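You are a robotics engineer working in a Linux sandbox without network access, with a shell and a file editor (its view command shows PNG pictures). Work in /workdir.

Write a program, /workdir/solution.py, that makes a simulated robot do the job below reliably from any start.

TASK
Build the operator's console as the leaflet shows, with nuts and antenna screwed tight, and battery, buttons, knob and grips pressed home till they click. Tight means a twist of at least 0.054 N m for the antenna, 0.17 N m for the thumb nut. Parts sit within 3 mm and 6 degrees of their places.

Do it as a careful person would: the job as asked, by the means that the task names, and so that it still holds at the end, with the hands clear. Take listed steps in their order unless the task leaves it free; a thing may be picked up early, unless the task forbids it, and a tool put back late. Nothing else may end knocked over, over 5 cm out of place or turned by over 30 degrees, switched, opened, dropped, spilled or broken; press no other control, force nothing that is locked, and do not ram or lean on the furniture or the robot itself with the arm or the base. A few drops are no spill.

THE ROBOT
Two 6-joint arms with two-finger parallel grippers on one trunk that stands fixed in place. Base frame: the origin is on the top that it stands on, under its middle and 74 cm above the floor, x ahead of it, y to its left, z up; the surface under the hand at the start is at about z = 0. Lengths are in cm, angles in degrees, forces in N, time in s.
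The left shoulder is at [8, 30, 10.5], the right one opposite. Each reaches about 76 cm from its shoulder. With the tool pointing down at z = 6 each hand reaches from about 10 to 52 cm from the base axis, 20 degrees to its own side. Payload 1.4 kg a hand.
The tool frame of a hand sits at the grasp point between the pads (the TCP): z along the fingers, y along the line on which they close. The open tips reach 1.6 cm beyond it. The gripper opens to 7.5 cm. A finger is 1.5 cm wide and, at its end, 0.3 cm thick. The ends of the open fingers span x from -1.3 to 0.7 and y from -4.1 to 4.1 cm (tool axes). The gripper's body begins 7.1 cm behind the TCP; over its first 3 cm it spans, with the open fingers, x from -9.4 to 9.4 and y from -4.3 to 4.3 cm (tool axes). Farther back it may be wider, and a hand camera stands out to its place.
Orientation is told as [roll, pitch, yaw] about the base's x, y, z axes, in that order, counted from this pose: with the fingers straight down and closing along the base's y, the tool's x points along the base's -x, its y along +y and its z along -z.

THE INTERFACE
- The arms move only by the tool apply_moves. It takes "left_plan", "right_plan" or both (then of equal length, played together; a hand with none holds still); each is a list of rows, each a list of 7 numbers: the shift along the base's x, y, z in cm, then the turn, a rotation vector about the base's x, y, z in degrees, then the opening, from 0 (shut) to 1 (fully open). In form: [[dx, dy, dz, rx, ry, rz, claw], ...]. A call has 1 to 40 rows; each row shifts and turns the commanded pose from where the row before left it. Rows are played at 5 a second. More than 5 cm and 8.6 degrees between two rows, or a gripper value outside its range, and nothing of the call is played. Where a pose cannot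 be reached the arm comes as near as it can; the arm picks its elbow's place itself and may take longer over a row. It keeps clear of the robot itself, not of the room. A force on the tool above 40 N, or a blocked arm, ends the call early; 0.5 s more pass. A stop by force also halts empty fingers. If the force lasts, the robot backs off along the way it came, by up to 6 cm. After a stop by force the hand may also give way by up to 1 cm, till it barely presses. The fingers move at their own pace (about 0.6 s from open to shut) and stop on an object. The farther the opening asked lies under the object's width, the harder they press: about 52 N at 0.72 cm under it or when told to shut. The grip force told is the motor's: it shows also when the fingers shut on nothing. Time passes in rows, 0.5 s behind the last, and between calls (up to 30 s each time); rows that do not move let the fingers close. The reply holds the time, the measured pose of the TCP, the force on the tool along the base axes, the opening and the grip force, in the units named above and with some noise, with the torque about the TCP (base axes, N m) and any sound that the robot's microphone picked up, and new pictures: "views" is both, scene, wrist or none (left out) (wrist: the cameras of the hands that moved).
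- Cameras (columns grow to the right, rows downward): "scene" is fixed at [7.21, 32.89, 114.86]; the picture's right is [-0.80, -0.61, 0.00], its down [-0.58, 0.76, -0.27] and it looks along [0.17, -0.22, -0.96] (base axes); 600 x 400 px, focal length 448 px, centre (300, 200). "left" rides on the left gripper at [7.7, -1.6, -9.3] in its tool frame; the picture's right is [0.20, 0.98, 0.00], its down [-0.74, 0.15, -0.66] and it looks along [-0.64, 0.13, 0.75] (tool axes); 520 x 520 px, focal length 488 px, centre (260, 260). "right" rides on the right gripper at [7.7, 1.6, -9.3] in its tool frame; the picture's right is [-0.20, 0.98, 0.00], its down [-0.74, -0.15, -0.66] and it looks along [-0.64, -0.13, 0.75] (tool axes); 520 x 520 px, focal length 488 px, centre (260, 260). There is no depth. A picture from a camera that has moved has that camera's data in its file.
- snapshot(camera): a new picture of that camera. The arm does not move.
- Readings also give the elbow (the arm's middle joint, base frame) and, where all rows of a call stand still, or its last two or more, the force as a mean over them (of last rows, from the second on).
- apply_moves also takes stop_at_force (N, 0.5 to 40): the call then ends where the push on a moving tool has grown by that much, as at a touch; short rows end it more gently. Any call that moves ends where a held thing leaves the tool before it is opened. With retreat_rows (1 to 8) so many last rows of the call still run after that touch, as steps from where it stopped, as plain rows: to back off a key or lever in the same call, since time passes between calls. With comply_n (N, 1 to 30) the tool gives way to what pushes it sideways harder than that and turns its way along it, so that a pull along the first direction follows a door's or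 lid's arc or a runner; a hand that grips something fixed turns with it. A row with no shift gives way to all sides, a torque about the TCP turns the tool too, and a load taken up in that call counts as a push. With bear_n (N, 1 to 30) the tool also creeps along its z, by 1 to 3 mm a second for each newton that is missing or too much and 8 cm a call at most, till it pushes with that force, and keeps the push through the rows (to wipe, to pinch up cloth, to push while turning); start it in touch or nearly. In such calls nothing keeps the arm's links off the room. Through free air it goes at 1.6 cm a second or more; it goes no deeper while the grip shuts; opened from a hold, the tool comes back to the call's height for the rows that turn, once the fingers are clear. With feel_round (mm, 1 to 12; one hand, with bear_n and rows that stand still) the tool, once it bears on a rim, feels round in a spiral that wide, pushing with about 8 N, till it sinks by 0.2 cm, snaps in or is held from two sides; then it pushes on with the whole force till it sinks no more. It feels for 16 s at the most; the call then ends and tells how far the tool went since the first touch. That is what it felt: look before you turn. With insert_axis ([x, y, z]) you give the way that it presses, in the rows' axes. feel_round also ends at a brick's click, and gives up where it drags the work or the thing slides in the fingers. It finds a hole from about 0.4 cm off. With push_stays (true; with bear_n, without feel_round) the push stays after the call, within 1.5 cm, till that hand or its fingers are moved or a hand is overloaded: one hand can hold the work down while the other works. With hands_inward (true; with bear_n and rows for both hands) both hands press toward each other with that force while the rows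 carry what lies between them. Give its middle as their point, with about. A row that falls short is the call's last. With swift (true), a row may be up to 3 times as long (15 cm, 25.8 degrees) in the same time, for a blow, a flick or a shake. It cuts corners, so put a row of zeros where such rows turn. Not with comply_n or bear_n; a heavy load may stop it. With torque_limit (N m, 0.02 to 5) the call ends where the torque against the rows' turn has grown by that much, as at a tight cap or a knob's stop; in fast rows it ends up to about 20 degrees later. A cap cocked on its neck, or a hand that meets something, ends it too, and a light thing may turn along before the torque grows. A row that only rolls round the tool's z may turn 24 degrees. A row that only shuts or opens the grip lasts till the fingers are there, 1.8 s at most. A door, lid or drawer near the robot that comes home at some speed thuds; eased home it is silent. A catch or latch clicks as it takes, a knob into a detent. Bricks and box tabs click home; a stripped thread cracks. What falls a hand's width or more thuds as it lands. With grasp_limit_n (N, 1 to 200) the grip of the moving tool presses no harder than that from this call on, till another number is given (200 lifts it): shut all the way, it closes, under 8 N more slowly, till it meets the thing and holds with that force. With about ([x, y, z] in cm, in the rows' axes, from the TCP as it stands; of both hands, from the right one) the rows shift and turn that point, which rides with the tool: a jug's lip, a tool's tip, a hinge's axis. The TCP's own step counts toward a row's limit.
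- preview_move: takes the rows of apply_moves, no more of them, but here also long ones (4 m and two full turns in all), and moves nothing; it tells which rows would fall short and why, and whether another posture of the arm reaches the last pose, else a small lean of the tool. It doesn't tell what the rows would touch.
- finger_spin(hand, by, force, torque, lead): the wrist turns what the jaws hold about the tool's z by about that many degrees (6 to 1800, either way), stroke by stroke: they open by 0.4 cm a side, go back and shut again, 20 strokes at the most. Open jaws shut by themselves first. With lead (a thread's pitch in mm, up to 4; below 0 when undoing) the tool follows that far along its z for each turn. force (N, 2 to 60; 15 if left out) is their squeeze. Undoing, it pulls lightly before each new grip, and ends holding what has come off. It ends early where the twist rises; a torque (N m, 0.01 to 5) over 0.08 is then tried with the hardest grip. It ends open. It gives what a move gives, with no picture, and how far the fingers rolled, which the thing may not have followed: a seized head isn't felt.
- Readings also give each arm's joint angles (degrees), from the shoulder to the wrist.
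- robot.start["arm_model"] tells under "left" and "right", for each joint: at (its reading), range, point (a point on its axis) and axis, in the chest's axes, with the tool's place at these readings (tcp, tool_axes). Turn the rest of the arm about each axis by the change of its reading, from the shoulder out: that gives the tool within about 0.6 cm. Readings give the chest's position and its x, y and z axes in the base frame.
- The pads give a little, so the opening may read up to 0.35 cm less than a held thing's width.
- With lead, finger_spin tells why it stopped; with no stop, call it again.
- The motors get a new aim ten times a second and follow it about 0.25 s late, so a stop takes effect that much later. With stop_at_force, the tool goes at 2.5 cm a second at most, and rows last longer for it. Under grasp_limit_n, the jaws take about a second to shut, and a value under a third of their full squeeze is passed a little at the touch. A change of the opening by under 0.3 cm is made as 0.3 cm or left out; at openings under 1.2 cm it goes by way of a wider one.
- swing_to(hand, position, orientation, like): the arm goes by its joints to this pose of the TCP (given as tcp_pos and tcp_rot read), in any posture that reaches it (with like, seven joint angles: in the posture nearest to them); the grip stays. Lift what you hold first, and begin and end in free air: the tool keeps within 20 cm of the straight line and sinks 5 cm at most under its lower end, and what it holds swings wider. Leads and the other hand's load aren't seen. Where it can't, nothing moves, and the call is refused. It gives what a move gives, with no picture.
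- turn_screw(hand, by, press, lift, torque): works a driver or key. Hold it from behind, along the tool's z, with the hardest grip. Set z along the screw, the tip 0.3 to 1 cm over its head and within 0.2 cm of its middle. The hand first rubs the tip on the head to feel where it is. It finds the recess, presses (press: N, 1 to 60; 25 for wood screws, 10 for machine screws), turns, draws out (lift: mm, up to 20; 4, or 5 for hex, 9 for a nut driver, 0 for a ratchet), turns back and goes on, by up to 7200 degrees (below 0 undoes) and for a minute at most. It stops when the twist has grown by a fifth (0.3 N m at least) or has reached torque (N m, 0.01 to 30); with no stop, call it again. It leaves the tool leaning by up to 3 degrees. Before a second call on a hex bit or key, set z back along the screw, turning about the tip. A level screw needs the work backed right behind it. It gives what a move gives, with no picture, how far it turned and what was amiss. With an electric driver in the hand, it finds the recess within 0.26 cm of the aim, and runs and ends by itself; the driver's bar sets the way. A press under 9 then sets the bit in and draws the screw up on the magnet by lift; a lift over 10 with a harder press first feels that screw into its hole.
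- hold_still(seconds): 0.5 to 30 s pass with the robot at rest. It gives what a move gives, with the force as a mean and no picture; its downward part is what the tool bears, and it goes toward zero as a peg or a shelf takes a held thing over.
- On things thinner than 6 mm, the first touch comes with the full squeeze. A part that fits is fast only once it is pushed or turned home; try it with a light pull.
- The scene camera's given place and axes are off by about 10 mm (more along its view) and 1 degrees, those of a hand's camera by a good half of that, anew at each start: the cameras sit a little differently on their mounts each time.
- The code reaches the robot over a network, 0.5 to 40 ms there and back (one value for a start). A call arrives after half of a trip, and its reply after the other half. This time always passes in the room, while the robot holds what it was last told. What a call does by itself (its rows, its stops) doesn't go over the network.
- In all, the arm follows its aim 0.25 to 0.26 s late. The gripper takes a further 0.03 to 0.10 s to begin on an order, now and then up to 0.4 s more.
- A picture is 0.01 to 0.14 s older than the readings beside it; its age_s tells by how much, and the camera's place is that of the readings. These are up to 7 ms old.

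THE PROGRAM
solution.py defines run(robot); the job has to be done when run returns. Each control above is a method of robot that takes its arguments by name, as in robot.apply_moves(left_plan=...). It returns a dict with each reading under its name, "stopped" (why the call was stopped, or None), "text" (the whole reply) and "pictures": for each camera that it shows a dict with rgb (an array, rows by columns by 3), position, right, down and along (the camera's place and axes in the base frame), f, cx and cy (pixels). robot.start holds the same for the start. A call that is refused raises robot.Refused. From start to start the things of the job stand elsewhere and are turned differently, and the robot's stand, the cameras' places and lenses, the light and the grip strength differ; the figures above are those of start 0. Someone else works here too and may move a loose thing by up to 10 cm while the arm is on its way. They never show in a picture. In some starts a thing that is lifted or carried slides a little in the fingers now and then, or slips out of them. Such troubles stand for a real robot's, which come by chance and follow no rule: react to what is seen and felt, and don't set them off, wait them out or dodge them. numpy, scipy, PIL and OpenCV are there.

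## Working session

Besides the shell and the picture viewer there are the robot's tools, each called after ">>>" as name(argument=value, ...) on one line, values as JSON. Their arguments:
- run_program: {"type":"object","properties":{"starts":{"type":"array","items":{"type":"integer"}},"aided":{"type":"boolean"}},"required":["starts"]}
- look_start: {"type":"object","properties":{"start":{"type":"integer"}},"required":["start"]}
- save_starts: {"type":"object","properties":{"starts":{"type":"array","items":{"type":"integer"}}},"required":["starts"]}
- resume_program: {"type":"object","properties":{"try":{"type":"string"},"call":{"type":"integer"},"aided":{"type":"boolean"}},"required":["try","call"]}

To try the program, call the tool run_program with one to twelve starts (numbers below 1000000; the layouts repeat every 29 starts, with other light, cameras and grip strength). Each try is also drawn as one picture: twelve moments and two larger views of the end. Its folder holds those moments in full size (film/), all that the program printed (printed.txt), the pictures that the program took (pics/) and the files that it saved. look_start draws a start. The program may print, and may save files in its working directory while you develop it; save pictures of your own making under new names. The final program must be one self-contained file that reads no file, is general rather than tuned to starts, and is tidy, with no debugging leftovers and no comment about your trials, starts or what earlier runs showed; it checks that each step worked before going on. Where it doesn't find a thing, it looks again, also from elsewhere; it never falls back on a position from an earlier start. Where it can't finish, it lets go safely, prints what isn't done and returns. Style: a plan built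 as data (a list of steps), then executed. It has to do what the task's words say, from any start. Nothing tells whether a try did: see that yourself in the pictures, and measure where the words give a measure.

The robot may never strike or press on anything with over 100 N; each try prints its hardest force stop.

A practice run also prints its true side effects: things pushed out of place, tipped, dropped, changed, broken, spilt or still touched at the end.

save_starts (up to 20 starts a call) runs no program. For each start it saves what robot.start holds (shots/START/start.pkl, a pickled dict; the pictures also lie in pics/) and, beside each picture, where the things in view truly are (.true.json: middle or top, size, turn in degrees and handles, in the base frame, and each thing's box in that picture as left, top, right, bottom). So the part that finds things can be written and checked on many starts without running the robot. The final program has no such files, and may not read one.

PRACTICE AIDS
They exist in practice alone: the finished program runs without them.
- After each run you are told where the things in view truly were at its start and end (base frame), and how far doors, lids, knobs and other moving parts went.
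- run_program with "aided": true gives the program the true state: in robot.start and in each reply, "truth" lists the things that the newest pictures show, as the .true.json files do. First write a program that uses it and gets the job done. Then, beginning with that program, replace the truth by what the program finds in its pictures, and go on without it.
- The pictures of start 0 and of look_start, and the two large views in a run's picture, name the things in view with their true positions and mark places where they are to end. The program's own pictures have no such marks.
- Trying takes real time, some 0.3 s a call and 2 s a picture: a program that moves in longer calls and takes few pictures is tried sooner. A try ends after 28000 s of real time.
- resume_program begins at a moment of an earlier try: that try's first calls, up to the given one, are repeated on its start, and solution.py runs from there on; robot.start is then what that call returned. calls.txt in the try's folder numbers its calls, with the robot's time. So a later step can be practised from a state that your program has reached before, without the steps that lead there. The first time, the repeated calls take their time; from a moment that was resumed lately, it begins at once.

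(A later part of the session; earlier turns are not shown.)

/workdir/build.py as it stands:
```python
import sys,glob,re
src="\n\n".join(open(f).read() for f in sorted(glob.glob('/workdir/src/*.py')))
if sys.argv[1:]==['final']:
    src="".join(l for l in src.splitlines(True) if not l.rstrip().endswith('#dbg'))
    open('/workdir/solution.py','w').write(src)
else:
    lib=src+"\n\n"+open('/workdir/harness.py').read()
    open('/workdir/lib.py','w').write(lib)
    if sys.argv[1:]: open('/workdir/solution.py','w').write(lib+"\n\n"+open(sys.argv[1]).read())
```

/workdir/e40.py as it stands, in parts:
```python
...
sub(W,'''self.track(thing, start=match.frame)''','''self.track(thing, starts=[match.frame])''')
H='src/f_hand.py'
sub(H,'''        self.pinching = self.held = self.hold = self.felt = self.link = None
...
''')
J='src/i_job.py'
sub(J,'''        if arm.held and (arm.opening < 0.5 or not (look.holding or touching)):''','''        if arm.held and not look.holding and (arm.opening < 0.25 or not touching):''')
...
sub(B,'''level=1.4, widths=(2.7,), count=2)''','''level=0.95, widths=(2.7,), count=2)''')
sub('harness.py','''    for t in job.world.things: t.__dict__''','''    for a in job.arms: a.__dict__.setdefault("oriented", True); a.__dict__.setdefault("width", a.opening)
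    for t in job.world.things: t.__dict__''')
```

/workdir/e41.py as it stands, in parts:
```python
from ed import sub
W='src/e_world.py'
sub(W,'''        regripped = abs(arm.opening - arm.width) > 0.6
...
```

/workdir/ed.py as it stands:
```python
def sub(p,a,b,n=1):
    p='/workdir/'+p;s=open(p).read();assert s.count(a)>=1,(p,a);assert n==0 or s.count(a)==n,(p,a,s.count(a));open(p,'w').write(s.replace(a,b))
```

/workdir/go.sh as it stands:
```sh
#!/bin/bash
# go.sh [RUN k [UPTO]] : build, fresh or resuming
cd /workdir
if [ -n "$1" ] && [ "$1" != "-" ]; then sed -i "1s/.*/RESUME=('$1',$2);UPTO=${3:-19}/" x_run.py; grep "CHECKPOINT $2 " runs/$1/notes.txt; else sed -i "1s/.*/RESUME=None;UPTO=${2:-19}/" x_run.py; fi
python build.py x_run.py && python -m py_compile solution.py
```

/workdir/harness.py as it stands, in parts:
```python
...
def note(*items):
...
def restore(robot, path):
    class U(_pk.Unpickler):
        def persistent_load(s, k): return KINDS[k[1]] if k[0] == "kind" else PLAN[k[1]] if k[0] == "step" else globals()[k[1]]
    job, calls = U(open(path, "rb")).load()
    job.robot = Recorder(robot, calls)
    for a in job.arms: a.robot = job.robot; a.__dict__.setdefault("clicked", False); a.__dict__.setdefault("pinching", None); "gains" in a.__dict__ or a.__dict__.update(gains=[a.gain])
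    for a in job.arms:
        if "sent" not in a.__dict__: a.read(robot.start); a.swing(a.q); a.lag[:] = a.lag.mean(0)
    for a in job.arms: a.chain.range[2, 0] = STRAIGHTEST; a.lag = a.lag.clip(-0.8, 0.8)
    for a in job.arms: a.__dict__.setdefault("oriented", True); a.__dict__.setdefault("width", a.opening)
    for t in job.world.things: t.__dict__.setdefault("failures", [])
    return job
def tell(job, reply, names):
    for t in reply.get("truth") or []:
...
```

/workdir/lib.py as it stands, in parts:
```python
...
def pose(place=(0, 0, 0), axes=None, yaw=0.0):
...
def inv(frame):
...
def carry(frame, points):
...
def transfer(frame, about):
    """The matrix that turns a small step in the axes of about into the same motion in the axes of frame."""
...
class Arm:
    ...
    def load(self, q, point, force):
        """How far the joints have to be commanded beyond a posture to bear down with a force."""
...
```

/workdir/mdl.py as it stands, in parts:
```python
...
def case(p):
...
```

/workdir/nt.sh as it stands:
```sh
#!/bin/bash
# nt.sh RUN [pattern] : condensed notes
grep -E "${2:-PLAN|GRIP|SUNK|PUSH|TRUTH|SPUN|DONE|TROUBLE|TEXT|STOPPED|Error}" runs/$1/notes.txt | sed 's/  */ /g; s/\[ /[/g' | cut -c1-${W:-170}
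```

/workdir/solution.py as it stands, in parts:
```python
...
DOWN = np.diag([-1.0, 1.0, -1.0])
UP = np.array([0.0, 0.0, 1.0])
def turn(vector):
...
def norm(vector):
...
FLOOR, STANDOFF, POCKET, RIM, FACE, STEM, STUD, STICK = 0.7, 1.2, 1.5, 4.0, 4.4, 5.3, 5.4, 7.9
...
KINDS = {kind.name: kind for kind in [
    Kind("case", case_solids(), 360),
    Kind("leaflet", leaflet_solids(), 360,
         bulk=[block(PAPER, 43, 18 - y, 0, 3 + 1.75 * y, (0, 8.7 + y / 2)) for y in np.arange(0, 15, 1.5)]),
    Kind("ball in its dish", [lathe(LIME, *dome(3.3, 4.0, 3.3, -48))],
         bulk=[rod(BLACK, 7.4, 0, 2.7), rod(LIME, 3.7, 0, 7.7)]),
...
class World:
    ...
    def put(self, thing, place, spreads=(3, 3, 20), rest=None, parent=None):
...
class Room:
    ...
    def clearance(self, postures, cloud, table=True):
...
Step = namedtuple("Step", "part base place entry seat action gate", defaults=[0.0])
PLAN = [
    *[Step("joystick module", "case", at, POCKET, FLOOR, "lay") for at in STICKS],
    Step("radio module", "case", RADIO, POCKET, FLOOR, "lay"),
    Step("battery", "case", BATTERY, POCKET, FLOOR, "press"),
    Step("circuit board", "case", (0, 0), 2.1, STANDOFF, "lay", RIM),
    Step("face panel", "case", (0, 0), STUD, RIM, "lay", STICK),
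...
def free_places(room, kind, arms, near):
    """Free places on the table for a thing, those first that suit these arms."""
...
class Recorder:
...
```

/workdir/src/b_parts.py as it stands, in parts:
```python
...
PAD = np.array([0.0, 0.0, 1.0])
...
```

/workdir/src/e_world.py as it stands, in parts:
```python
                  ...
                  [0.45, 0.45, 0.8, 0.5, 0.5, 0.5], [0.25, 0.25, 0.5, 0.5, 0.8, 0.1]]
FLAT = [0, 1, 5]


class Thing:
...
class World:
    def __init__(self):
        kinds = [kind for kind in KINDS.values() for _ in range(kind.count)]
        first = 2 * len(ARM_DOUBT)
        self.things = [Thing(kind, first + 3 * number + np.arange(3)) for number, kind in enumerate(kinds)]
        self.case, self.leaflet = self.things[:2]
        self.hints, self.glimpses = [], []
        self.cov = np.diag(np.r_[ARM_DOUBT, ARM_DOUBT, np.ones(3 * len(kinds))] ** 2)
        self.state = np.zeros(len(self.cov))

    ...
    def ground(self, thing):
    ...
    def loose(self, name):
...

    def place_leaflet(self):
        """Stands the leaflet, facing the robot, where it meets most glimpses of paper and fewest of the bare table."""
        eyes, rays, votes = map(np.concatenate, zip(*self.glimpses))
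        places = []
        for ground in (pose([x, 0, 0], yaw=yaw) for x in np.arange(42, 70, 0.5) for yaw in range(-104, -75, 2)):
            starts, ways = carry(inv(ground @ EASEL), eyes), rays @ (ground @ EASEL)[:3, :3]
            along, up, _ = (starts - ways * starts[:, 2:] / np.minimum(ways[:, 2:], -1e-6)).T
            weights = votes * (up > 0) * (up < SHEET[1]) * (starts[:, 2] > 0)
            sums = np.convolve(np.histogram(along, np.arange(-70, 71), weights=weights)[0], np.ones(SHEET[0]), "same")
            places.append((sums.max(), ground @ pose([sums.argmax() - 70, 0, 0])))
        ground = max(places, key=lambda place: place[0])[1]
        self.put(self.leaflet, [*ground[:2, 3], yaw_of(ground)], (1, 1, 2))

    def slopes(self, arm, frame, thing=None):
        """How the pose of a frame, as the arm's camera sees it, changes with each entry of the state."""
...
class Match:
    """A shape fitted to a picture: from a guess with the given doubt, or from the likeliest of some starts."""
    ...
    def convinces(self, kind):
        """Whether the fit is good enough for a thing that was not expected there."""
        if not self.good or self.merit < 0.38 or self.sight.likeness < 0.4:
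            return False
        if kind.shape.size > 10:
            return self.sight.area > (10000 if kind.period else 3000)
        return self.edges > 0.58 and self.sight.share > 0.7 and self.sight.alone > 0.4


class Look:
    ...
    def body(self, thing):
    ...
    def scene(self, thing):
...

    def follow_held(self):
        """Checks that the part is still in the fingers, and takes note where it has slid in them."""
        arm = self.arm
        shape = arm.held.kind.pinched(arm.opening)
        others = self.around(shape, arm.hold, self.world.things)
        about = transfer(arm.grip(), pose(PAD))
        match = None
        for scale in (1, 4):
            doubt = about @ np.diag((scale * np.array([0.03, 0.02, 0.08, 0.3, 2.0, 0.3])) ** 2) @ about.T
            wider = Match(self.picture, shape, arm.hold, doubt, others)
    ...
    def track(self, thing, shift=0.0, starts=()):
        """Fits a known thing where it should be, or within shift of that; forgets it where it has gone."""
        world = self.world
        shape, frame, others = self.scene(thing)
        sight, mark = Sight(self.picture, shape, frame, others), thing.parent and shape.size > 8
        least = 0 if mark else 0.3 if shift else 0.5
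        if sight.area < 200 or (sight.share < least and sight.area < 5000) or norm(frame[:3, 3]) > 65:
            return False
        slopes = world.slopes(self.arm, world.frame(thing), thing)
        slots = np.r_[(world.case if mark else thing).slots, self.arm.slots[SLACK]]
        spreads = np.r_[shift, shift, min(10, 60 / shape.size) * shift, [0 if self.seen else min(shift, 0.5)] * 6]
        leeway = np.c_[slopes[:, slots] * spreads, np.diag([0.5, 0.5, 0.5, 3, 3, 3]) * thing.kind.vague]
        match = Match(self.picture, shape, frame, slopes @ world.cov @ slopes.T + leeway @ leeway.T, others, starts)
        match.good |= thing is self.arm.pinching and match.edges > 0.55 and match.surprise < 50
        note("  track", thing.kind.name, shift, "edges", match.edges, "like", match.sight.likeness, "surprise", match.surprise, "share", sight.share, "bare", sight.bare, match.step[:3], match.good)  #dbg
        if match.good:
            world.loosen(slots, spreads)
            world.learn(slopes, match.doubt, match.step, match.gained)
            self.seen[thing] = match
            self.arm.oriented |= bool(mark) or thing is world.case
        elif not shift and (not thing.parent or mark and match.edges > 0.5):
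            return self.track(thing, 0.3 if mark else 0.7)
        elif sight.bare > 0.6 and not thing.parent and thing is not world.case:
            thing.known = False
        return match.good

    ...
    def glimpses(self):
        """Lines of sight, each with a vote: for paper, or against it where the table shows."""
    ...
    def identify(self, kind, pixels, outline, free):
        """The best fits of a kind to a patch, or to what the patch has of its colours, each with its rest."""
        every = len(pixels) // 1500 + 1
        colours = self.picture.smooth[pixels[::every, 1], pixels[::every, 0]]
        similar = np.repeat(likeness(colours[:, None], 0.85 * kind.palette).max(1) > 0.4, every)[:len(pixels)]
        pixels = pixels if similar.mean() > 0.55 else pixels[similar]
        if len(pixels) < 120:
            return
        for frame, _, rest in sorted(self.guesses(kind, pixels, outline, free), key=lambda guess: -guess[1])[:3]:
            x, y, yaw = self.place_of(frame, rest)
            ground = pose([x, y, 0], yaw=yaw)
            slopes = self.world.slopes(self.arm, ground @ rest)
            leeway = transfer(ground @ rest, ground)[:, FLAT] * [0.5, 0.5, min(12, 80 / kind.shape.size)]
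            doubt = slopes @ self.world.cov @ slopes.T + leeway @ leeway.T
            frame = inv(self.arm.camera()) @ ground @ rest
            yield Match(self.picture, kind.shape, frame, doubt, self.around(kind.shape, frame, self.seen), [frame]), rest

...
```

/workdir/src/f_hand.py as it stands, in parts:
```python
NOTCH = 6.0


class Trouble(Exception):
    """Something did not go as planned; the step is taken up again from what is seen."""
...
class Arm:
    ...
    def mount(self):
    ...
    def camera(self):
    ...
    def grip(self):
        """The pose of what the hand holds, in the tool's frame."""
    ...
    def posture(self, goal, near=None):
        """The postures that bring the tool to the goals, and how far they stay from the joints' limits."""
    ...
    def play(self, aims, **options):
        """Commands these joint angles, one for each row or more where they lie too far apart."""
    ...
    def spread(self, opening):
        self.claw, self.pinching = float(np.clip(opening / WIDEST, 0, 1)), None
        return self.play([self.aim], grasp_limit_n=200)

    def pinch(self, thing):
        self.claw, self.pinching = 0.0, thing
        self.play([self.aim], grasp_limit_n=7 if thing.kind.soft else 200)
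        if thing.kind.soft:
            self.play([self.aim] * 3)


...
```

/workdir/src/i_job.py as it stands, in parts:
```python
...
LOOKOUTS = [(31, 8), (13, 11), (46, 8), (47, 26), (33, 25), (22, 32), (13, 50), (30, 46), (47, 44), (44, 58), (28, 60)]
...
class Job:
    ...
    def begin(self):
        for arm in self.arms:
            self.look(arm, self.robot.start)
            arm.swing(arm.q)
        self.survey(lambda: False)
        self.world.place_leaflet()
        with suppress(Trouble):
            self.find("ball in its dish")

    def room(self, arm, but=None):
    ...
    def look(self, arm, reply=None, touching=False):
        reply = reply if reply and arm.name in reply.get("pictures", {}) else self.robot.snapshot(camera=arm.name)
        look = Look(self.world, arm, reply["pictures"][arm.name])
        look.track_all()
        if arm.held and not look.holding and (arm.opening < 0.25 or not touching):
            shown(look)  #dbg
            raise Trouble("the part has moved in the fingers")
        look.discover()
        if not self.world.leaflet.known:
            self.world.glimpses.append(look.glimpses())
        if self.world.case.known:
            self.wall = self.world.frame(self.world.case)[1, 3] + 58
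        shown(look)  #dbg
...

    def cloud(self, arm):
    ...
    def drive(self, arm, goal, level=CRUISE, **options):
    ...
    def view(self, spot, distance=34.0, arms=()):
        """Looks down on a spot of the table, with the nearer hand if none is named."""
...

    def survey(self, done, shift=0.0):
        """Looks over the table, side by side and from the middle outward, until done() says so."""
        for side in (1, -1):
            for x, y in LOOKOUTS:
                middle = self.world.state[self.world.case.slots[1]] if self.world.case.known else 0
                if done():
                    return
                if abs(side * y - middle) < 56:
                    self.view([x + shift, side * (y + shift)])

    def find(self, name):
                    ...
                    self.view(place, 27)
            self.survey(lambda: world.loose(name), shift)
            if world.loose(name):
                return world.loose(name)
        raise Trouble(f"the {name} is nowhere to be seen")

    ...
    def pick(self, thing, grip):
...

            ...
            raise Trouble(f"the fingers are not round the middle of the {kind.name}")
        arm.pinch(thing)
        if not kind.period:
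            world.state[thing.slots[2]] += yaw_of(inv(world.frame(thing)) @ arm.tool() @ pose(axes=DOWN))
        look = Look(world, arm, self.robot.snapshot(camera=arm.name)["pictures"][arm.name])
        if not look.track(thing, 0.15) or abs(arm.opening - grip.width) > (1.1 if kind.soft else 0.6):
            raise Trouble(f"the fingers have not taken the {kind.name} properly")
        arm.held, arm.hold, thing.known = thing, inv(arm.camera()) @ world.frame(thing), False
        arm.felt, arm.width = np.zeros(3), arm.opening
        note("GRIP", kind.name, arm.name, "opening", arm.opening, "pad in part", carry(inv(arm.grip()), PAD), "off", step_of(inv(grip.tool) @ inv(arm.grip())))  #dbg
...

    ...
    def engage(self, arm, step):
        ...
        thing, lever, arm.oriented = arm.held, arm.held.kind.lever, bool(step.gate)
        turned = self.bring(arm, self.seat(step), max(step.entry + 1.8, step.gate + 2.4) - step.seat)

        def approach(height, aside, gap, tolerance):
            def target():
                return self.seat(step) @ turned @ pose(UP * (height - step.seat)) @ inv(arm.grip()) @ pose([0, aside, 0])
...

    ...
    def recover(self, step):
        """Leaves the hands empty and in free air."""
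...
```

View /workdir/tmp/s.png

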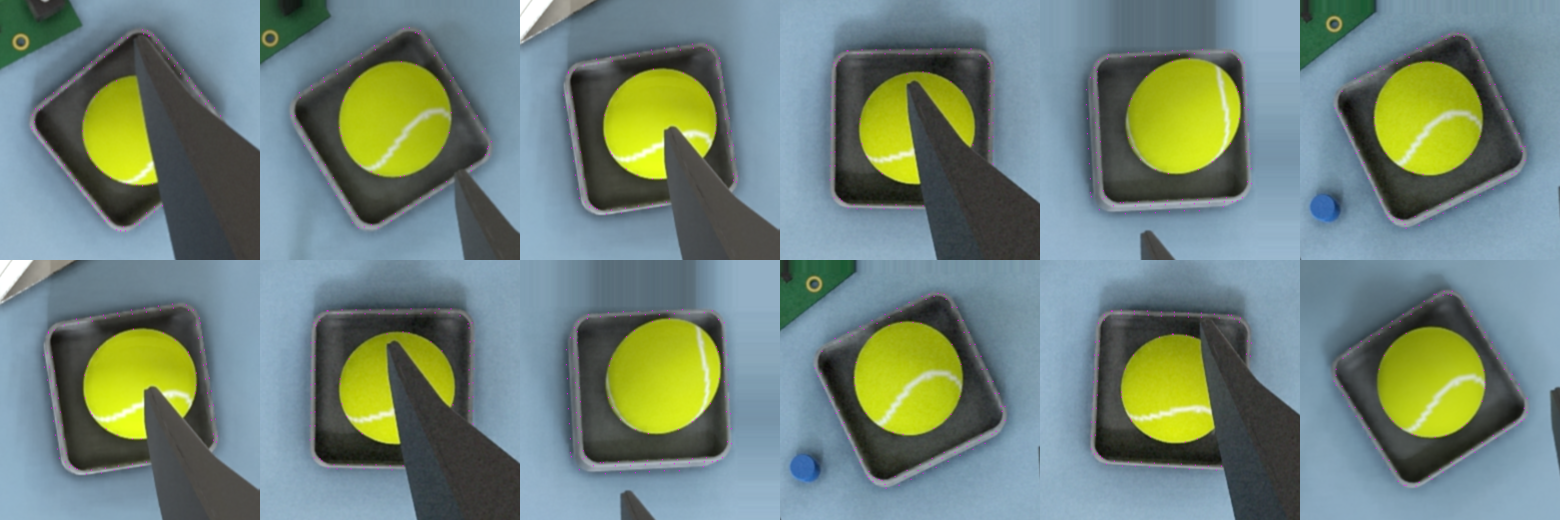

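```bash
cd /workdir; ./go.sh - ; grep -c place_leaflet lib.py; cat > lf.sh <<'E'
cd /workdir/scratch; (python ../t74.py x 037_start{1,18,2,20,21,22,24,25,26,28,4} > ../tmp/a.txt 2>&1 &  python ../t74.py x 037_start5 036_start{0,11,16,19,27,3,7} 035_start{13,14,15} > ../tmp/b.txt 2>&1; wait); cat ../tmp/a.txt ../tmp/b.txt | cut -c1-250; cd ..; python - <<'F'
import cv2,glob,numpy as np
t=[cv2.imread(f) for f in sorted(glob.glob('tmp/lf_*.png'))]
while len(t)%5: t.append(0*t[0])
cv2.imwrite('tmp/s.png',np.vstack([np.hstack(t[i:i+5]) for i in range(0,len(t),5)]))
F
E
bash lf.sh
```

```text
2
037_start1 leaflet [ 54.63  -8.98 -86.  ] case [ 30. -12. -91.] dish False [(np.float64(0.32), array([ 61., -42.])), (np.float64(0.21), array([ 4., 25.])), (np.float64(0.22), array([ 4., 26.])), (np.float64(0.18), array([  4., -24.])), (np.float64(0.
037_start18 leaflet [ 56.  16. -90.] case [ 31.  19. -89.] dish False [(np.float64(0.55), array([ 83., -26.])), (np.float64(0.3), array([ 4., 24.])), (np.float64(0.47), array([48., 50.])), (np.float64(0.28), array([ 3., 27.])), (np.float64(0.18), arr
037_start2 leaflet [ 54.65  -9.99 -92.  ] case [ 31. -11. -89.] dish [ 52. -50. -32.] [] missing [] 0.9
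037_start20 leaflet [ 57.59  16.99 -92.  ] case [ 31.  18. -91.] dish [ 49. -20.  -4.] [] missing [] 0.7
037_start21 leaflet [ 55.5  -3.  -90. ] case [ 31.  -2. -90.] dish [ 56. -42.  29.] [] missing ['joystick module'] 0.8
037_start22 leaflet [ 56.5  -5.  -90. ] case [ 31.  -2. -90.] dish False [(np.float64(0.2), array([ 56., -37.])), (np.float64(0.18), array([ 5., 25.])), (np.float64(0.22), array([ 4., 35.])), (np.float64(0.23), array([  4., -25.])), (np.float64(0.44)
037_start24 leaflet [ 57.   8. -90.] case [ 32.   8. -90.] dish [ 56. -27.  -7.] [] missing [] 0.8
037_start25 leaflet [ 57.57   2.   -92.  ] case [ 32.   2. -91.] dish [ 59. -34. -11.] [] missing [] 0.9
037_start26 leaflet [ 56.   1. -90.] case [ 31.   8. -90.] dish [ 51. -31. -33.] [] missing [] 0.7
037_start28 leaflet [ 54.5  22.  -90. ] case [ 31.  19. -88.] dish [ 50. -23.   4.] [] missing ['dust boot'] 0.7
037_start4 leaflet [ 56.57  -2.   -88.  ] case [ 31.  -1. -89.] dish [ 50. -43. -27.] [] missing [] 0.9
037_start5 leaflet [ 55.7   21.88 -84.  ] case [ 32.  19. -89.] dish [ 54. -21.   2.] [] missing [] 0.7
036_start0 leaflet [ 56.83   5.   -88.  ] case [ 31.   8. -90.] dish [ 48. -29.   4.] [] missing [] 0.8
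036_start11 leaflet [ 51.5   3.  -90. ] case [ 26.   3. -91.] dish [ 55. -28. -22.] [] missing ['thumb nut'] 0.9
036_start16 leaflet [ 59.  17. -90.] case [ 32.  18. -91.] dish [ 52. -22. -16.] [] missing [] 0.8
036_start19 leaflet [ 58.09 -16.99 -88.  ] case [ 32. -11. -88.] dish [ 61. -46.  31.] [] missing [] 0.7
036_start27 leaflet [ 53.7   19.99 -92.  ] case [ 30.  19. -88.] dish [ 50. -21.  -6.] [] missing [] 0.8
036_start3 leaflet [ 56.23 -21.99 -92.  ] case [ 30. -12. -90.] dish [ 54. -54. -18.] [] missing ['white button'] 0.8
036_start7 leaflet [ 57.12 -10.99 -92.  ] case [ 32. -12. -91.] dish [ 60. -50.  33.] [] missing [] 0.7
035_start13 leaflet [ 58.5   5.  -90. ] case [ 31.   3. -91.] dish [ 51. -33.   9.] [] missing ['joystick module'] 0.8
035_start14 leaflet [ 55.5  16.  -90. ] case [ 32.  18. -90.] dish [ 53. -25.  21.] [] missing [] 0.8
035_start15 leaflet [ 58.95  12.99 -92.  ] case [ 32.  12. -92.] dish [ 53. -24.   1.] [] missing [] 0.8
```

View /workdir/tmp/s.png

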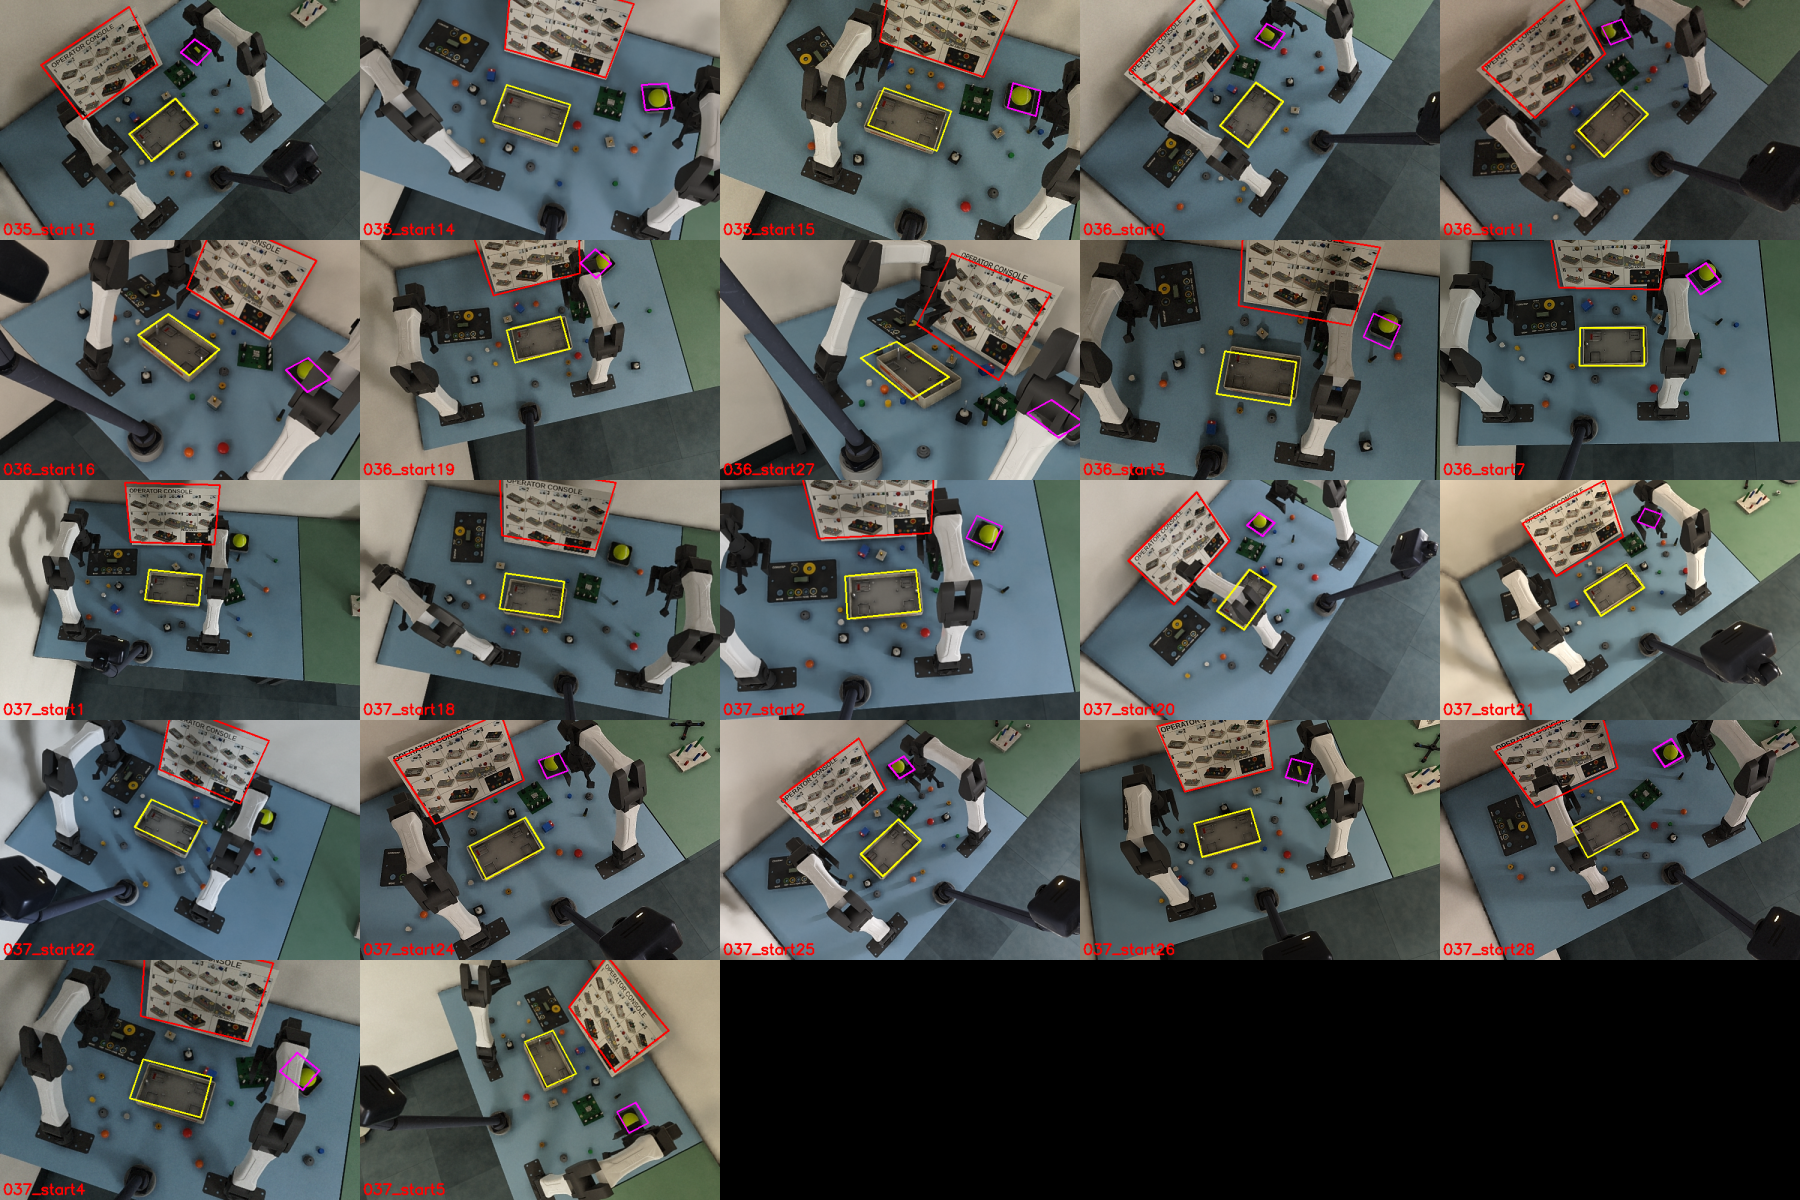

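```bash
cd /workdir/scratch; for r in 037_start18 037_start22 037_start1 037_start25 036_start3; do echo $r; grep -h "ball in" $r/notes.txt | grep -v LOOK | awk '/blob/ {if ($0 !~ /\[\(.ball in its dish., .0\.[3-9]/) next} {print}' | cut -c1-190 | head -7; done; cat */notes.txt | grep "track ball in" | awk '{print $(NF), $10, $12}' | sort | awk '{printf "%s ", $0 ";"}' | cut -c1-1500
```

```text
037_start18
[0 0s]  blob 2249 [ 80.41 -24.91] [('ball in its dish', '0.55 0.81 0.14'), ('radio module', '0.17 0.61 0.49'), ('radio module', '0.17 0.64 0.41')]
[5 0s]  blob 2714 [ 7.59 24.12] [('ball in its dish', '0.30 0.52 0.20'), ('joystick module', '0.16 0.37 0.54'), ('dust boot', '0.08 0.22 0.64')]
[7 0s]  blob 3065 [48.23 46.05] [('ball in its dish', '0.47 0.73 0.12'), ('dial knob', '0.16 0.53 0.79'), ('joystick module', '0.15 0.39 0.55')]
[18 0s]  blob 3866 [ 63.35 -11.15] [('ball in its dish', '0.49 0.78 0.33'), ('ball in its dish', '0.18 0.31 0.30'), ('ball in its dish', '0.10 0.24 0.40')]
037_start22
[17 0s]  blob 5038 [ 59.52 -35.63] [('ball in its dish', '0.44 0.65 0.26'), ('ball in its dish', '0.17 0.26 0.25'), ('ball in its dish', '0.16 0.26 0.26')]
[22 0s]  blob 19971 [ 56.15 -38.03] [('ball in its dish', '0.30 0.57 0.83'), ('ball in its dish', '0.18 0.35 0.82'), ('ball in its dish', '0.17 0.32 0.85')]
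037_start1
[0 0s]  blob 8328 [ 64.45 -40.29] [('ball in its dish', '0.32 0.60 0.46'), ('ball in its dish', '0.24 0.46 0.50'), ('dial knob', '0.15 0.36 1.00')]
[19 0s]  blob 22489 [ 58.34 -43.11] [('ball in its dish', '0.34 0.67 0.95'), ('ball in its dish', '0.19 0.42 0.95'), ('ball in its dish', '0.19 0.41 0.97')]
037_start25
[0 0s]  blob 20266 [ 61.28 -32.72] [('ball in its dish', '0.35 0.58 1.00'), ('ball in its dish', '0.18 0.34 1.00'), ('ball in its dish', '0.16 0.29 1.00')]
[18 0s]  blob 9442 [ 60.68 -31.83] [('ball in its dish', '0.59 0.77 0.42'), ('ball in its dish', '0.26 0.38 0.41'), ('ball in its dish', '0.26 0.39 0.46')]
[18 0s]  FOUND ball in its dish [ 59.45 -33.4  -10.23] False
[18 0s]   track ball in its dish 0.00 edges 0.85 like 0.78 surprise 3.07 share 0.42 bare 0.01 [ 0.09 -0.04  0.52] True
[20 0s]  blob 2496 [  7.25 -25.64] [('ball in its dish', '0.32 0.60 0.10'), ('dust boot', '0.12 0.19 0.78'), ('ball in its dish', '0.08 0.15 0.11')]
[23 0s]   track ball in its dish 0.00 edges 0.75 like 0.57 surprise 2.70 share 0.25 bare 0.00 [-0.05 -0.51  0.39] True
036_start3
[9 0s]  blob 1999 [ 6.82 24.7 ] [('ball in its dish', '0.31 0.53 0.09'), ('radio module', '0.24 0.46 0.64'), ('joystick module', '0.18 0.48 0.49')]
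[19 0s]  blob 14086 [ 54.57 -52.39] [('ball in its dish', '0.40 0.79 0.62'), ('ball in its dish', '0.17 0.34 0.61'), ('ball in its dish', '0.16 0.32 0.64')]
[19 0s]  FOUND ball in its dish [ 54.43 -53.74 -17.67] False
[19 0s]   track ball in its dish 0.00 edges 0.81 like 0.63 surprise 1.53 share 0.62 bare 0.01 [-0.23  0.06  0.63] True
[20 0s]   track ball in its dish 0.00 edges 0.82 like 0.66 surprise 0.96 share 0.85 bare 0.04 [-0.01 -0.18  0.48] True
True 0.69 0.66; True 0.70 0.62; True 0.70 0.63; True 0.70 0.68; True 0.71 0.71; True 0.72 0.60; True 0.73 0.66; True 0.74 0.67; True 0.75 0.57; True 0.75 0.65; True 0.75 0.70; True 0.75 0.70; True 0.75 0.71; True 0.76 0.68; True 0.77 0.49; True 0.77 0.63; True 0.77 0.70; True 0.78 0.65; True 0.78 0.69; True 0.78 0.69; True 0.78 0.71; True 0.79 0.63; True 0.79 0.65; True 0.79 0.74; True 0.80 0.67; True 0.80 0.73; True 0.80 0.76; True 0.80 0.77; True 0.81 0.63; True 0.81 0.64; True 0.81 0.69; True 0.81 0.73; True 0.82 0.66; True 0.82 0.67; True 0.82 0.72; True 0.83 0.73; True 0.85 0.67; True 0.85 0.70; True 0.85 0.72; True 0.85 0.74; True 0.85 0.74; True 0.85 0.78; True 0.86 0.53; True 0.86 0.65; True 0.86 0.66; True 0.86 0.73; True 0.87 0.65; True 0.87 0.74; True 0.88 0.75; True 0.89 0.75; True 0.89 0.75; True 0.90 0.70; True 0.90 0.70; True 0.90 0.73; True 0.99 0.77; 
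```

```bash
cd /workdir; python - <<'E'
from ed import sub
sub('src/e_world.py','''        self.case, self.leaflet = self.things[:2]
        self.hints, self.glimpses = [], []
''','''        self.case, self.leaflet, self.hints = *self.things[:2], []
''')
sub('src/e_world.py','def place_leaflet(self):','def place_leaflet(self, glimpses):')
sub('src/e_world.py','zip(*self.glimpses)','zip(*glimpses)')
sub('src/e_world.py','FLAT = [0, 1, 5]\n','FLAT = [0, 1, 5]\nVAGUE = np.diag([0.5, 0.5, 0.5, 3, 3, 3])\n')
sub('src/e_world.py','np.diag([0.5, 0.5, 0.5, 3, 3, 3]) * thing.kind.vague]','VAGUE * thing.kind.vague]')
sub('src/e_world.py','''            doubt = slopes @ self.world.cov @ slopes.T + leeway @ leeway.T
            frame = inv''','''            doubt = slopes @ self.world.cov @ slopes.T + leeway @ leeway.T + VAGUE ** 2 * kind.vague
            frame = inv''')
sub('src/e_world.py','''            return self.sight.area > (10000 if kind.period else 3000)
''','''            return self.sight.area > 10000 and self.sight.share > 0.35 * kind.vague
''')
sub('src/i_job.py','''        self.survey(lambda: False)
        self.world.place_leaflet()
''','''        glimpses = [look.glimpses() for look in self.survey() if look]
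        for end in (30, -30):
            self.world.place_leaflet(glimpses)
            if look := self.view(carry(self.world.ground(self.world.leaflet), [end, 0, 0])):
                glimpses.append(look.glimpses())
        self.world.place_leaflet(glimpses)
''')
sub('src/i_job.py','''        if not self.world.leaflet.known:
            self.world.glimpses.append(look.glimpses())
''','')
sub('src/i_job.py','''    def survey(self, done, shift=0.0):
        """Looks over the table, side by side and from the middle outward, until done() says so."""
        for side in (1, -1):
            for x, y in LOOKOUTS:
                middle = self.world.state[self.world.case.slots[1]] if self.world.case.known else 0
                if done():
                    return
                if abs(side * y - middle) < 56:
                    self.view([x + shift, side * (y + shift)])
''','''    def survey(self, shift=0.0):
        """Yields looks at the table, side by side and from the middle outward."""
        for side in (1, -1):
            for x, y in LOOKOUTS:
                middle = self.world.state[self.world.case.slots[1]] if self.world.case.known else 0
                if abs(side * y - middle) < 56:
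                    yield self.view([x + shift, side * (y + shift)])
''')
sub('src/i_job.py','''            self.survey(lambda: world.loose(name), shift)
            if world.loose(name):
''','''            if world.loose(name) or any(world.loose(name) for _ in self.survey(shift)):
''')
sub('src/i_job.py','for end in (30, -30):','for end in (-30, 30):')
E
grep -n "sizes\|size" src/e_world.py | head -3; ./nt.sh 037_start25 'TROUBLE|PLAN|GRIP|CHECKPOINT' | tail -12 | cut -c1-200; ./nt.sh 037_start21 'TROUBLE|PLAN|GRIP|CHECKPOINT|TEXT|SLID' | tail -12 | cut -c1-200; grep -h "TEXT" runs/03[5-7]_*/notes.txt | grep -v snap | cut -d' ' -f3- | cut -c1-110 | sed 's/[0-9.-]\+/N/g' | sort | uniq -c | sort -rn | head -20
```

```text
95:    doubt = np.diag(np.r_[[0.012] * 3, [0.06 + 1.5 / shape.size] * 3] ** 2)
96:    doubt[:3, :3] += np.outer(ray, ray) * (0.002 + 0.025 / shape.size) ** 2
110:            count = round(np.sqrt(doubt[5, 5]) / 2.5) if shape.size > 15 else 0
[579 1007s] PLAN antenna inf left [51.42 -31.39] lean [-0. -0.] None 1.80
[580 1009s] PLAN antenna inf left [51.42 -31.39] lean [-0. -0.] None 1.00
[581 1011s] TROUBLE no grip suits the antenna
[581 1011s] PLAN antenna inf left [51.42 -31.39] lean [-0. -0.] None 1.80
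[582 1013s] PLAN antenna inf left [51.42 -31.4 ] lean [-0. -0.] None 1.00
[583 1016s] TROUBLE no grip suits the antenna
[583 1016s] PLAN antenna inf left [51.42 -31.4 ] lean [-0. -0.] None 1.80
[584 1018s] PLAN antenna inf left [51.42 -31.4 ] lean [-0. -0.] None 1.00
[585 1020s] TROUBLE no grip suits the antenna
[585 1020s] PLAN antenna inf left [51.42 -31.4 ] lean [-0. -0.] None 1.80
[586 1022s] PLAN antenna inf left [51.42 -31.4 ] lean [-0. -0.] None 1.00
[587 1025s] TROUBLE no grip suits the antenna
[82 202s] GRIP radio module right opening 2.68 pad in part [-0.02 0. 1.44] off [-0.03 -0. 0.24 -0.2 0.12 0.11]
[93 219s] CHECKPOINT 3 call 93
[93 219s] PLAN battery 4.76 left [35.44 18.38] lean [-0. -0.] None 1.80
[100 233s] GRIP battery left opening 2.71 pad in part [-0.08 -0. 1.85] off [0.08 -0. 0. 0.11 0.04 -0.7 ]
[101 235s] TEXT apply_moves ['stopped in row 7 (left hand): the held thing left the tool; the commanded pose is now the measured one']
[102 236s] TROUBLE stopped in row 7 (left hand): the held thing left the tool; the commanded pose is now the measured one
[174 453s] TROUBLE the battery is nowhere to be seen
[244 676s] TROUBLE the battery is nowhere to be seen
[314 897s] TROUBLE the battery is nowhere to be seen
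[344 987s] PLAN battery 4.42 left [26.56 19.05] lean [-0. -0.] None 1.80
[345 994s] TROUBLE the battery is not where it was
 if not job.install(PLAN[n]):
      3 TEXT apply_moves ['stopped in row N (right hand): the held thing left the tool; the commanded pose is now the
      1 TEXT apply_moves ['the left upper arm leant on something, up to N N']
      1 TEXT apply_moves ['the left forearm leant on something, up to N N']
      1 TEXT apply_moves ['stopped in row N (left hand): the held thing left the tool; the commanded pose is now the m
      1 TEXT apply_moves ['heard: pop']
```

```bash
cd /workdir; python - <<'E'
from ed import sub
sub('harness.py','''    for t in job.world.things: t.__dict__.setdefault("failures", [])
''','''    for t in job.world.things: t.__dict__.setdefault("failures", [])
    job.world.leaflet = job.world.things[1]
''')
sub('src/f_hand.py','''    def pinch(self, thing):
        self.claw, self.pinching = 0.0, thing
        self.play([self.aim], grasp_limit_n=7 if thing.kind.soft else 200)
        if thing.kind.soft:
            self.play([self.aim] * 3)
''','''    def pinch(self, thing, force):
        self.claw, self.pinching = 0.0, thing
        self.play([self.aim], grasp_limit_n=force)
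        if force < FULL_GRIP:
            self.play([self.aim] * 3)
''')
sub('src/f_hand.py','grasp_limit_n=200)','grasp_limit_n=FULL_GRIP)')
sub('src/f_hand.py','NOTCH = 6.0\n','NOTCH, FULL_GRIP = 6.0, 200\n')
sub('src/i_job.py','''        arm.pinch(thing)
        if not kind.period:''','''        arm.pinch(thing, 7 if kind.soft else FULL_GRIP if kind.weight else 15)
        if not kind.period:''')
sub('src/i_job.py','''        arm.pinch(thing)
        note("SPUN grip"''','''        arm.pinch(thing, FULL_GRIP)
        note("SPUN grip"''')
sub('src/i_job.py','''step.gate + 2.4) - step.seat)
''','''step.gate + 2.4) - step.seat)
        if not thing.kind.soft:
            arm.pinch(thing, FULL_GRIP)
''')
sub('src/i_job.py','''        if not look.track(thing, 0.15) or abs(arm.opening - grip.width) > (1.1 if kind.soft else 0.6):
            raise Trouble(f"the fingers have not taken the {kind.name} properly")
        arm.held, arm.hold, thing.known = thing, inv(arm.camera()) @ world.frame(thing), False
''','''        hold = look.taken(thing)
        if hold is None or abs(arm.opening - grip.width) > (1.1 if kind.soft else 0.6):
            raise Trouble(f"the fingers have not taken the {kind.name} properly")
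        arm.held, arm.hold, thing.known = thing, hold, False
''')
sub('src/e_world.py','''    def follow_held(self):
''','''    def taken(self, thing):
        """The pose, in the camera's frame, of a thing that the fingers have shut on and may have tipped a little."""
        if self.track(thing, 0.15):
            return self.body(thing)[1]
        shape, frame, others = self.scene(thing)
        about = transfer(frame, inv(self.arm.mount()) @ pose(PAD))
        match = Match(self.picture, shape, frame, about @ np.diag(np.square([0.15, 0.15, 0.1, 5, 3, 3])) @ about.T, others)
        note("  taken", match.edges, match.sight.likeness, match.surprise, match.step)  #dbg
        return match.frame if match.good and match.edges > 0.6 else None

    def follow_held(self):
''')
E
./go.sh 037_start21 3 4
```

```text
[93 219s] CHECKPOINT 3 call 93
```

>>> resume_program(try="037_start21", call=93, aided=true)

```text
start 21: the program ran to its end; ended at 1811 s after 504 calls; force stops 0; side effects: none; picture: runs/038_start21/film.png
truly, at the start (base frame, cm): circuit board middle [46.8, -24.3, 2.1], turned -91.0 degrees; face panel middle [50.7, 35.1, 1.0], turned -105.0 degrees; radio module middle [43.6, -1.3, 2.3], turned 146.0 degrees; joystick module middle [26.8, 27.0, 3.6], turned -94.0 degrees; dust boot middle [11.1, 16.5, 1.0], turned 167.0 degrees; joystick module middle [32.9, -20.9, 3.6], turned -99.0 degrees; dust boot middle [32.4, -34.7, 1.0], turned -104.0 degrees; battery middle [35.6, 18.0, 1.2], turned 82.0 degrees; antenna middle [34.1, -42.1, 3.1], turned -56.0 degrees; thumb nut middle [47.4, 8.1, 0.8], turned -174.0 degrees; ball grip middle [38.1, -37.2, 1.4], turned -169.0 degrees; thumb nut middle [18.1, -3.7, 0.8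], turned -3.0 degrees; green button middle [26.2, -25.6, 0.7], turned 31.0 degrees; blue button middle [16.9, -20.1, 0.7], turned -105.0 degrees; white button middle [26.6, 20.7, 0.7], turned -33.0 degrees; dial knob middle [49.4, 0.5, 0.9], turned 79.0 degrees
truly, at the end (base frame, cm): circuit board middle [46.8, -24.3, 2.1], turned -91.0 degrees; face panel middle [50.7, 35.1, 1.0], turned -105.0 degrees; radio module middle [35.9, -9.8, 3.0], turned 90.0 degrees; joystick module middle [27.5, -10.0, 4.3], turned -90.0 degrees; dust boot middle [11.1, 16.5, 1.0], turned 167.0 degrees; joystick module middle [27.5, 6.0, 4.3], turned -180.0 degrees; dust boot middle [32.4, -34.7, 1.0], turned -104.0 degrees; battery middle [42.0, 19.9, 1.4], turned 72.0 degrees; antenna middle [34.1, -42.1, 3.1], turned -56.0 degrees; ball grip middle [29.8, 37.3, 1.4], turned -155.0 degrees; thumb nut middle [47.4, 8.1, 0.8], turned -174.0 degrees; ball grip middle [38.1, -37.2, 1.4], turned -169.0 degrees; thumb nut middle [18.1, -3.7, 0.8], turned -3.0 degrees; green button middle [26.2, -25.6, 0.7], turned 31.0 degrees; blue button middle [16.9, -20.1, 0.7], turned -105.0 degrees; white button middle [26.6, 20.7, 0.7], turned -33.0 degrees
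FAILED step 3
cpu 180
```

```bash
cd /workdir; ./nt.sh 038_start21 'TROUBLE|PLAN|GRIP|CHECKPOINT|TEXT|SLID' | head -8 | cut -c1-200; python - <<'E'
import pickle
for run in ('037_start21','038_start21'):
    f=open(f'runs/{run}/log.pkl','rb');n=0 if run<'038' else 93
    while True:
        name,k,r=pickle.load(f)
        if 98<=n<=103:
            t=[t for t in r.get('truth') or [] if t['name']=='battery']
            print(run[:3],n,name,r.get('clock'),len(k.get('left_plan',[])),k.get('grasp_limit_n'),r.get('left_tcp_pos'),r.get('left_opening'),r.get('left_gripper_force'),r.get('heard'),t and (t[0]['centre'],t[0]['tilt']))
        n+=1
        if n>103: break
E
```

```text
[93 0s] CHECKPOINT 3 call 93
[93 0s] PLAN battery 4.76 left [35.44 18.38] lean [-0. -0.] None 1.80
[101 234s] GRIP battery left opening 2.75 pad in part [0.01 -0. 1.95] off [-0.01 0.01 -0.1 0.41 0.11 -0.12]
[102 238s] TEXT apply_moves ['stopped in row 6 (left hand): the held thing left the tool; the commanded pose is now the measured one']
[103 238s] TROUBLE stopped in row 6 (left hand): the held thing left the tool; the commanded pose is now the measured one
[175 459s] TROUBLE the battery is nowhere to be seen
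[245 682s] TROUBLE the battery is nowhere to be seen
[317 917s] TROUBLE the battery is nowhere to be seen
037 98 apply_moves 231.6 5 None [35.61, 17.81, 2.6] 4.6 0.1 None ([35.6, 18.0, 1.2], 0)
037 99 apply_moves 232.6 1 200 [35.62, 17.84, 2.59] 2.71 60.1 None ([35.7, 18.0, 1.2], 0)
037 100 snapshot None 0 None None None None None ([35.7, 18.0, 1.2], 0)
037 101 apply_moves 235.2 33 None [34.87, 16.42, 10.17] 0.0 40.6 None ([26.8, 19.0, 1.2], 180)
037 102 swing_to 235.9 0 None [34.88, 16.44, 10.17] 0.0 41.2 None ([26.8, 19.0, 1.2], 180)
037 103 apply_moves 237.1 3 None [34.88, 16.44, 10.17] 0.0 40.6 None ([26.8, 19.0, 1.2], 180)
038 98 apply_moves 231.3 5 None [35.65, 18.04, 2.71] 4.6 0.1 None ([35.6, 18.0, 1.2], 0)
038 99 apply_moves 233.4 1 15 [35.64, 18.04, 2.69] 2.75 15.2 None ([35.6, 18.0, 1.2], 0)
038 100 apply_moves 234.5 3 None [35.64, 18.04, 2.69] 2.75 15.8 None ([35.6, 18.0, 1.2], 0)
038 101 snapshot None 0 None None None None None ([35.6, 18.0, 1.2], 0)
038 102 apply_moves 237.7 33 None [34.98, 16.52, 10.33] 0.0 41.0 None ([42.0, 19.9, 1.4], 90)
038 103 swing_to 238.4 0 None [34.98, 16.51, 10.33] 0.0 41.7 None ([42.0, 19.9, 1.4], 90)
```

```bash
cd /workdir; python - <<'E'
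from ed import sub
sub('src/f_hand.py','''    def pinch(self, thing, force):
        self.claw, self.pinching = 0.0, thing
        self.play([self.aim], grasp_limit_n=force)
        if force < FULL_GRIP:
''','''    def pinch(self, thing):
        self.claw, self.pinching = 0.0, thing
        self.play([self.aim], grasp_limit_n=7 if thing.kind.soft else 200)
        if thing.kind.soft:
''')
sub('src/f_hand.py','grasp_limit_n=FULL_GRIP)','grasp_limit_n=200)')
sub('src/f_hand.py','NOTCH, FULL_GRIP = 6.0, 200\n','NOTCH = 6.0\n')
sub('src/i_job.py','arm.pinch(thing, 7 if kind.soft else FULL_GRIP if kind.weight else 15)','arm.pinch(thing)')
sub('src/i_job.py','''        if not thing.kind.soft:
            arm.pinch(thing, FULL_GRIP)
''','')
sub('src/i_job.py','arm.pinch(thing, FULL_GRIP)','arm.pinch(thing)')
E
cat > x_drop.py <<'E'
def toss(job,name,rng):
    step=Step(name,"case",(0,0),STEM,4.6,"lay");w=job.world
    plan=job.plan(step);arm=plan.grip.arm;thing=plan.thing
    job.pick(thing,plan.grip)
    for frame in islice(free_places(job.room(arm),KINDS["circuit board"],[arm],arm.tool()[:2,3]),40):
        away=frame[:2,3]-arm.chain.pivots[0,:2];b=np.degrees(np.arctan2(away[1],away[0]))
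        lean=rng.uniform(55,100);roll=rng.choice([0,0,30,-30])
        tool=pose(frame[:3,3]+UP*rng.uniform(8.5,11),turn([0,0,b])@turn([0,-lean,0])@turn([0,0,roll])@DOWN)
        near=arm.posture(pose(frame[:3,3]+UP*10,turn([0,0,b])@turn([0,-35,0])@DOWN))[0]
        q,m=arm.posture(tool,near)
        if m>3 and job.room(arm).clearance(q[None],job.cloud(arm))[0]>0.8:
            try: job.drive(arm,q,3);break
            except Trouble as e: note('TROUBLE',e)
    arm.held=None;arm.spread(7);arm.play([arm.aim]*4)
    note('TOSSED',name,frame[:2,3]);return thing,arm,frame
def run(robot):
    import traceback
    job=Job(Recorder(robot));job.begin();w=job.world
    note('LEAFLET',w.state[w.leaflet.slots],'dish',w.things[2].known,w.state[w.things[2].slots])
    rng=np.random.default_rng(int(abs(robot.start['left_tcp_pos'][1])*100))
    names=["joystick module","radio module","battery","thumb nut","antenna","green button","white button","stop button","dial knob","dust boot","ball grip"]
    for name in rng.permutation(names)[:7]:
        try:
            thing,arm,frame=toss(job,str(name),rng)
            for d in (30,23):
                look=job.view(frame[:2,3],d,[arm])
                for t in arm.reply.get('truth') or []:
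                    if t['name']==name: note('LIES',name,t['centre'],t['yaw'],t['tilt'],t['foot_top_z'])
            t=min((t for t in arm.reply['truth'] if t['name']==name),key=lambda t:norm(t['centre'][:2]-frame[:2,3]))
            job.view(t['centre'][:2],22,[arm]);note('SHOT',name,arm.name,t['centre'],t['yaw'],t['tilt'])
            w.put(thing,[*t['centre'][:2],0],(.5,.5,5))
        except Exception as e:
            note('TROUBLE',repr(e),traceback.format_exc());job.recover(PLAN[0])
    print('cpu',round(_tm.process_time()))
E
python build.py x_drop.py && python -m py_compile solution.py
```

```text
(no output)
```

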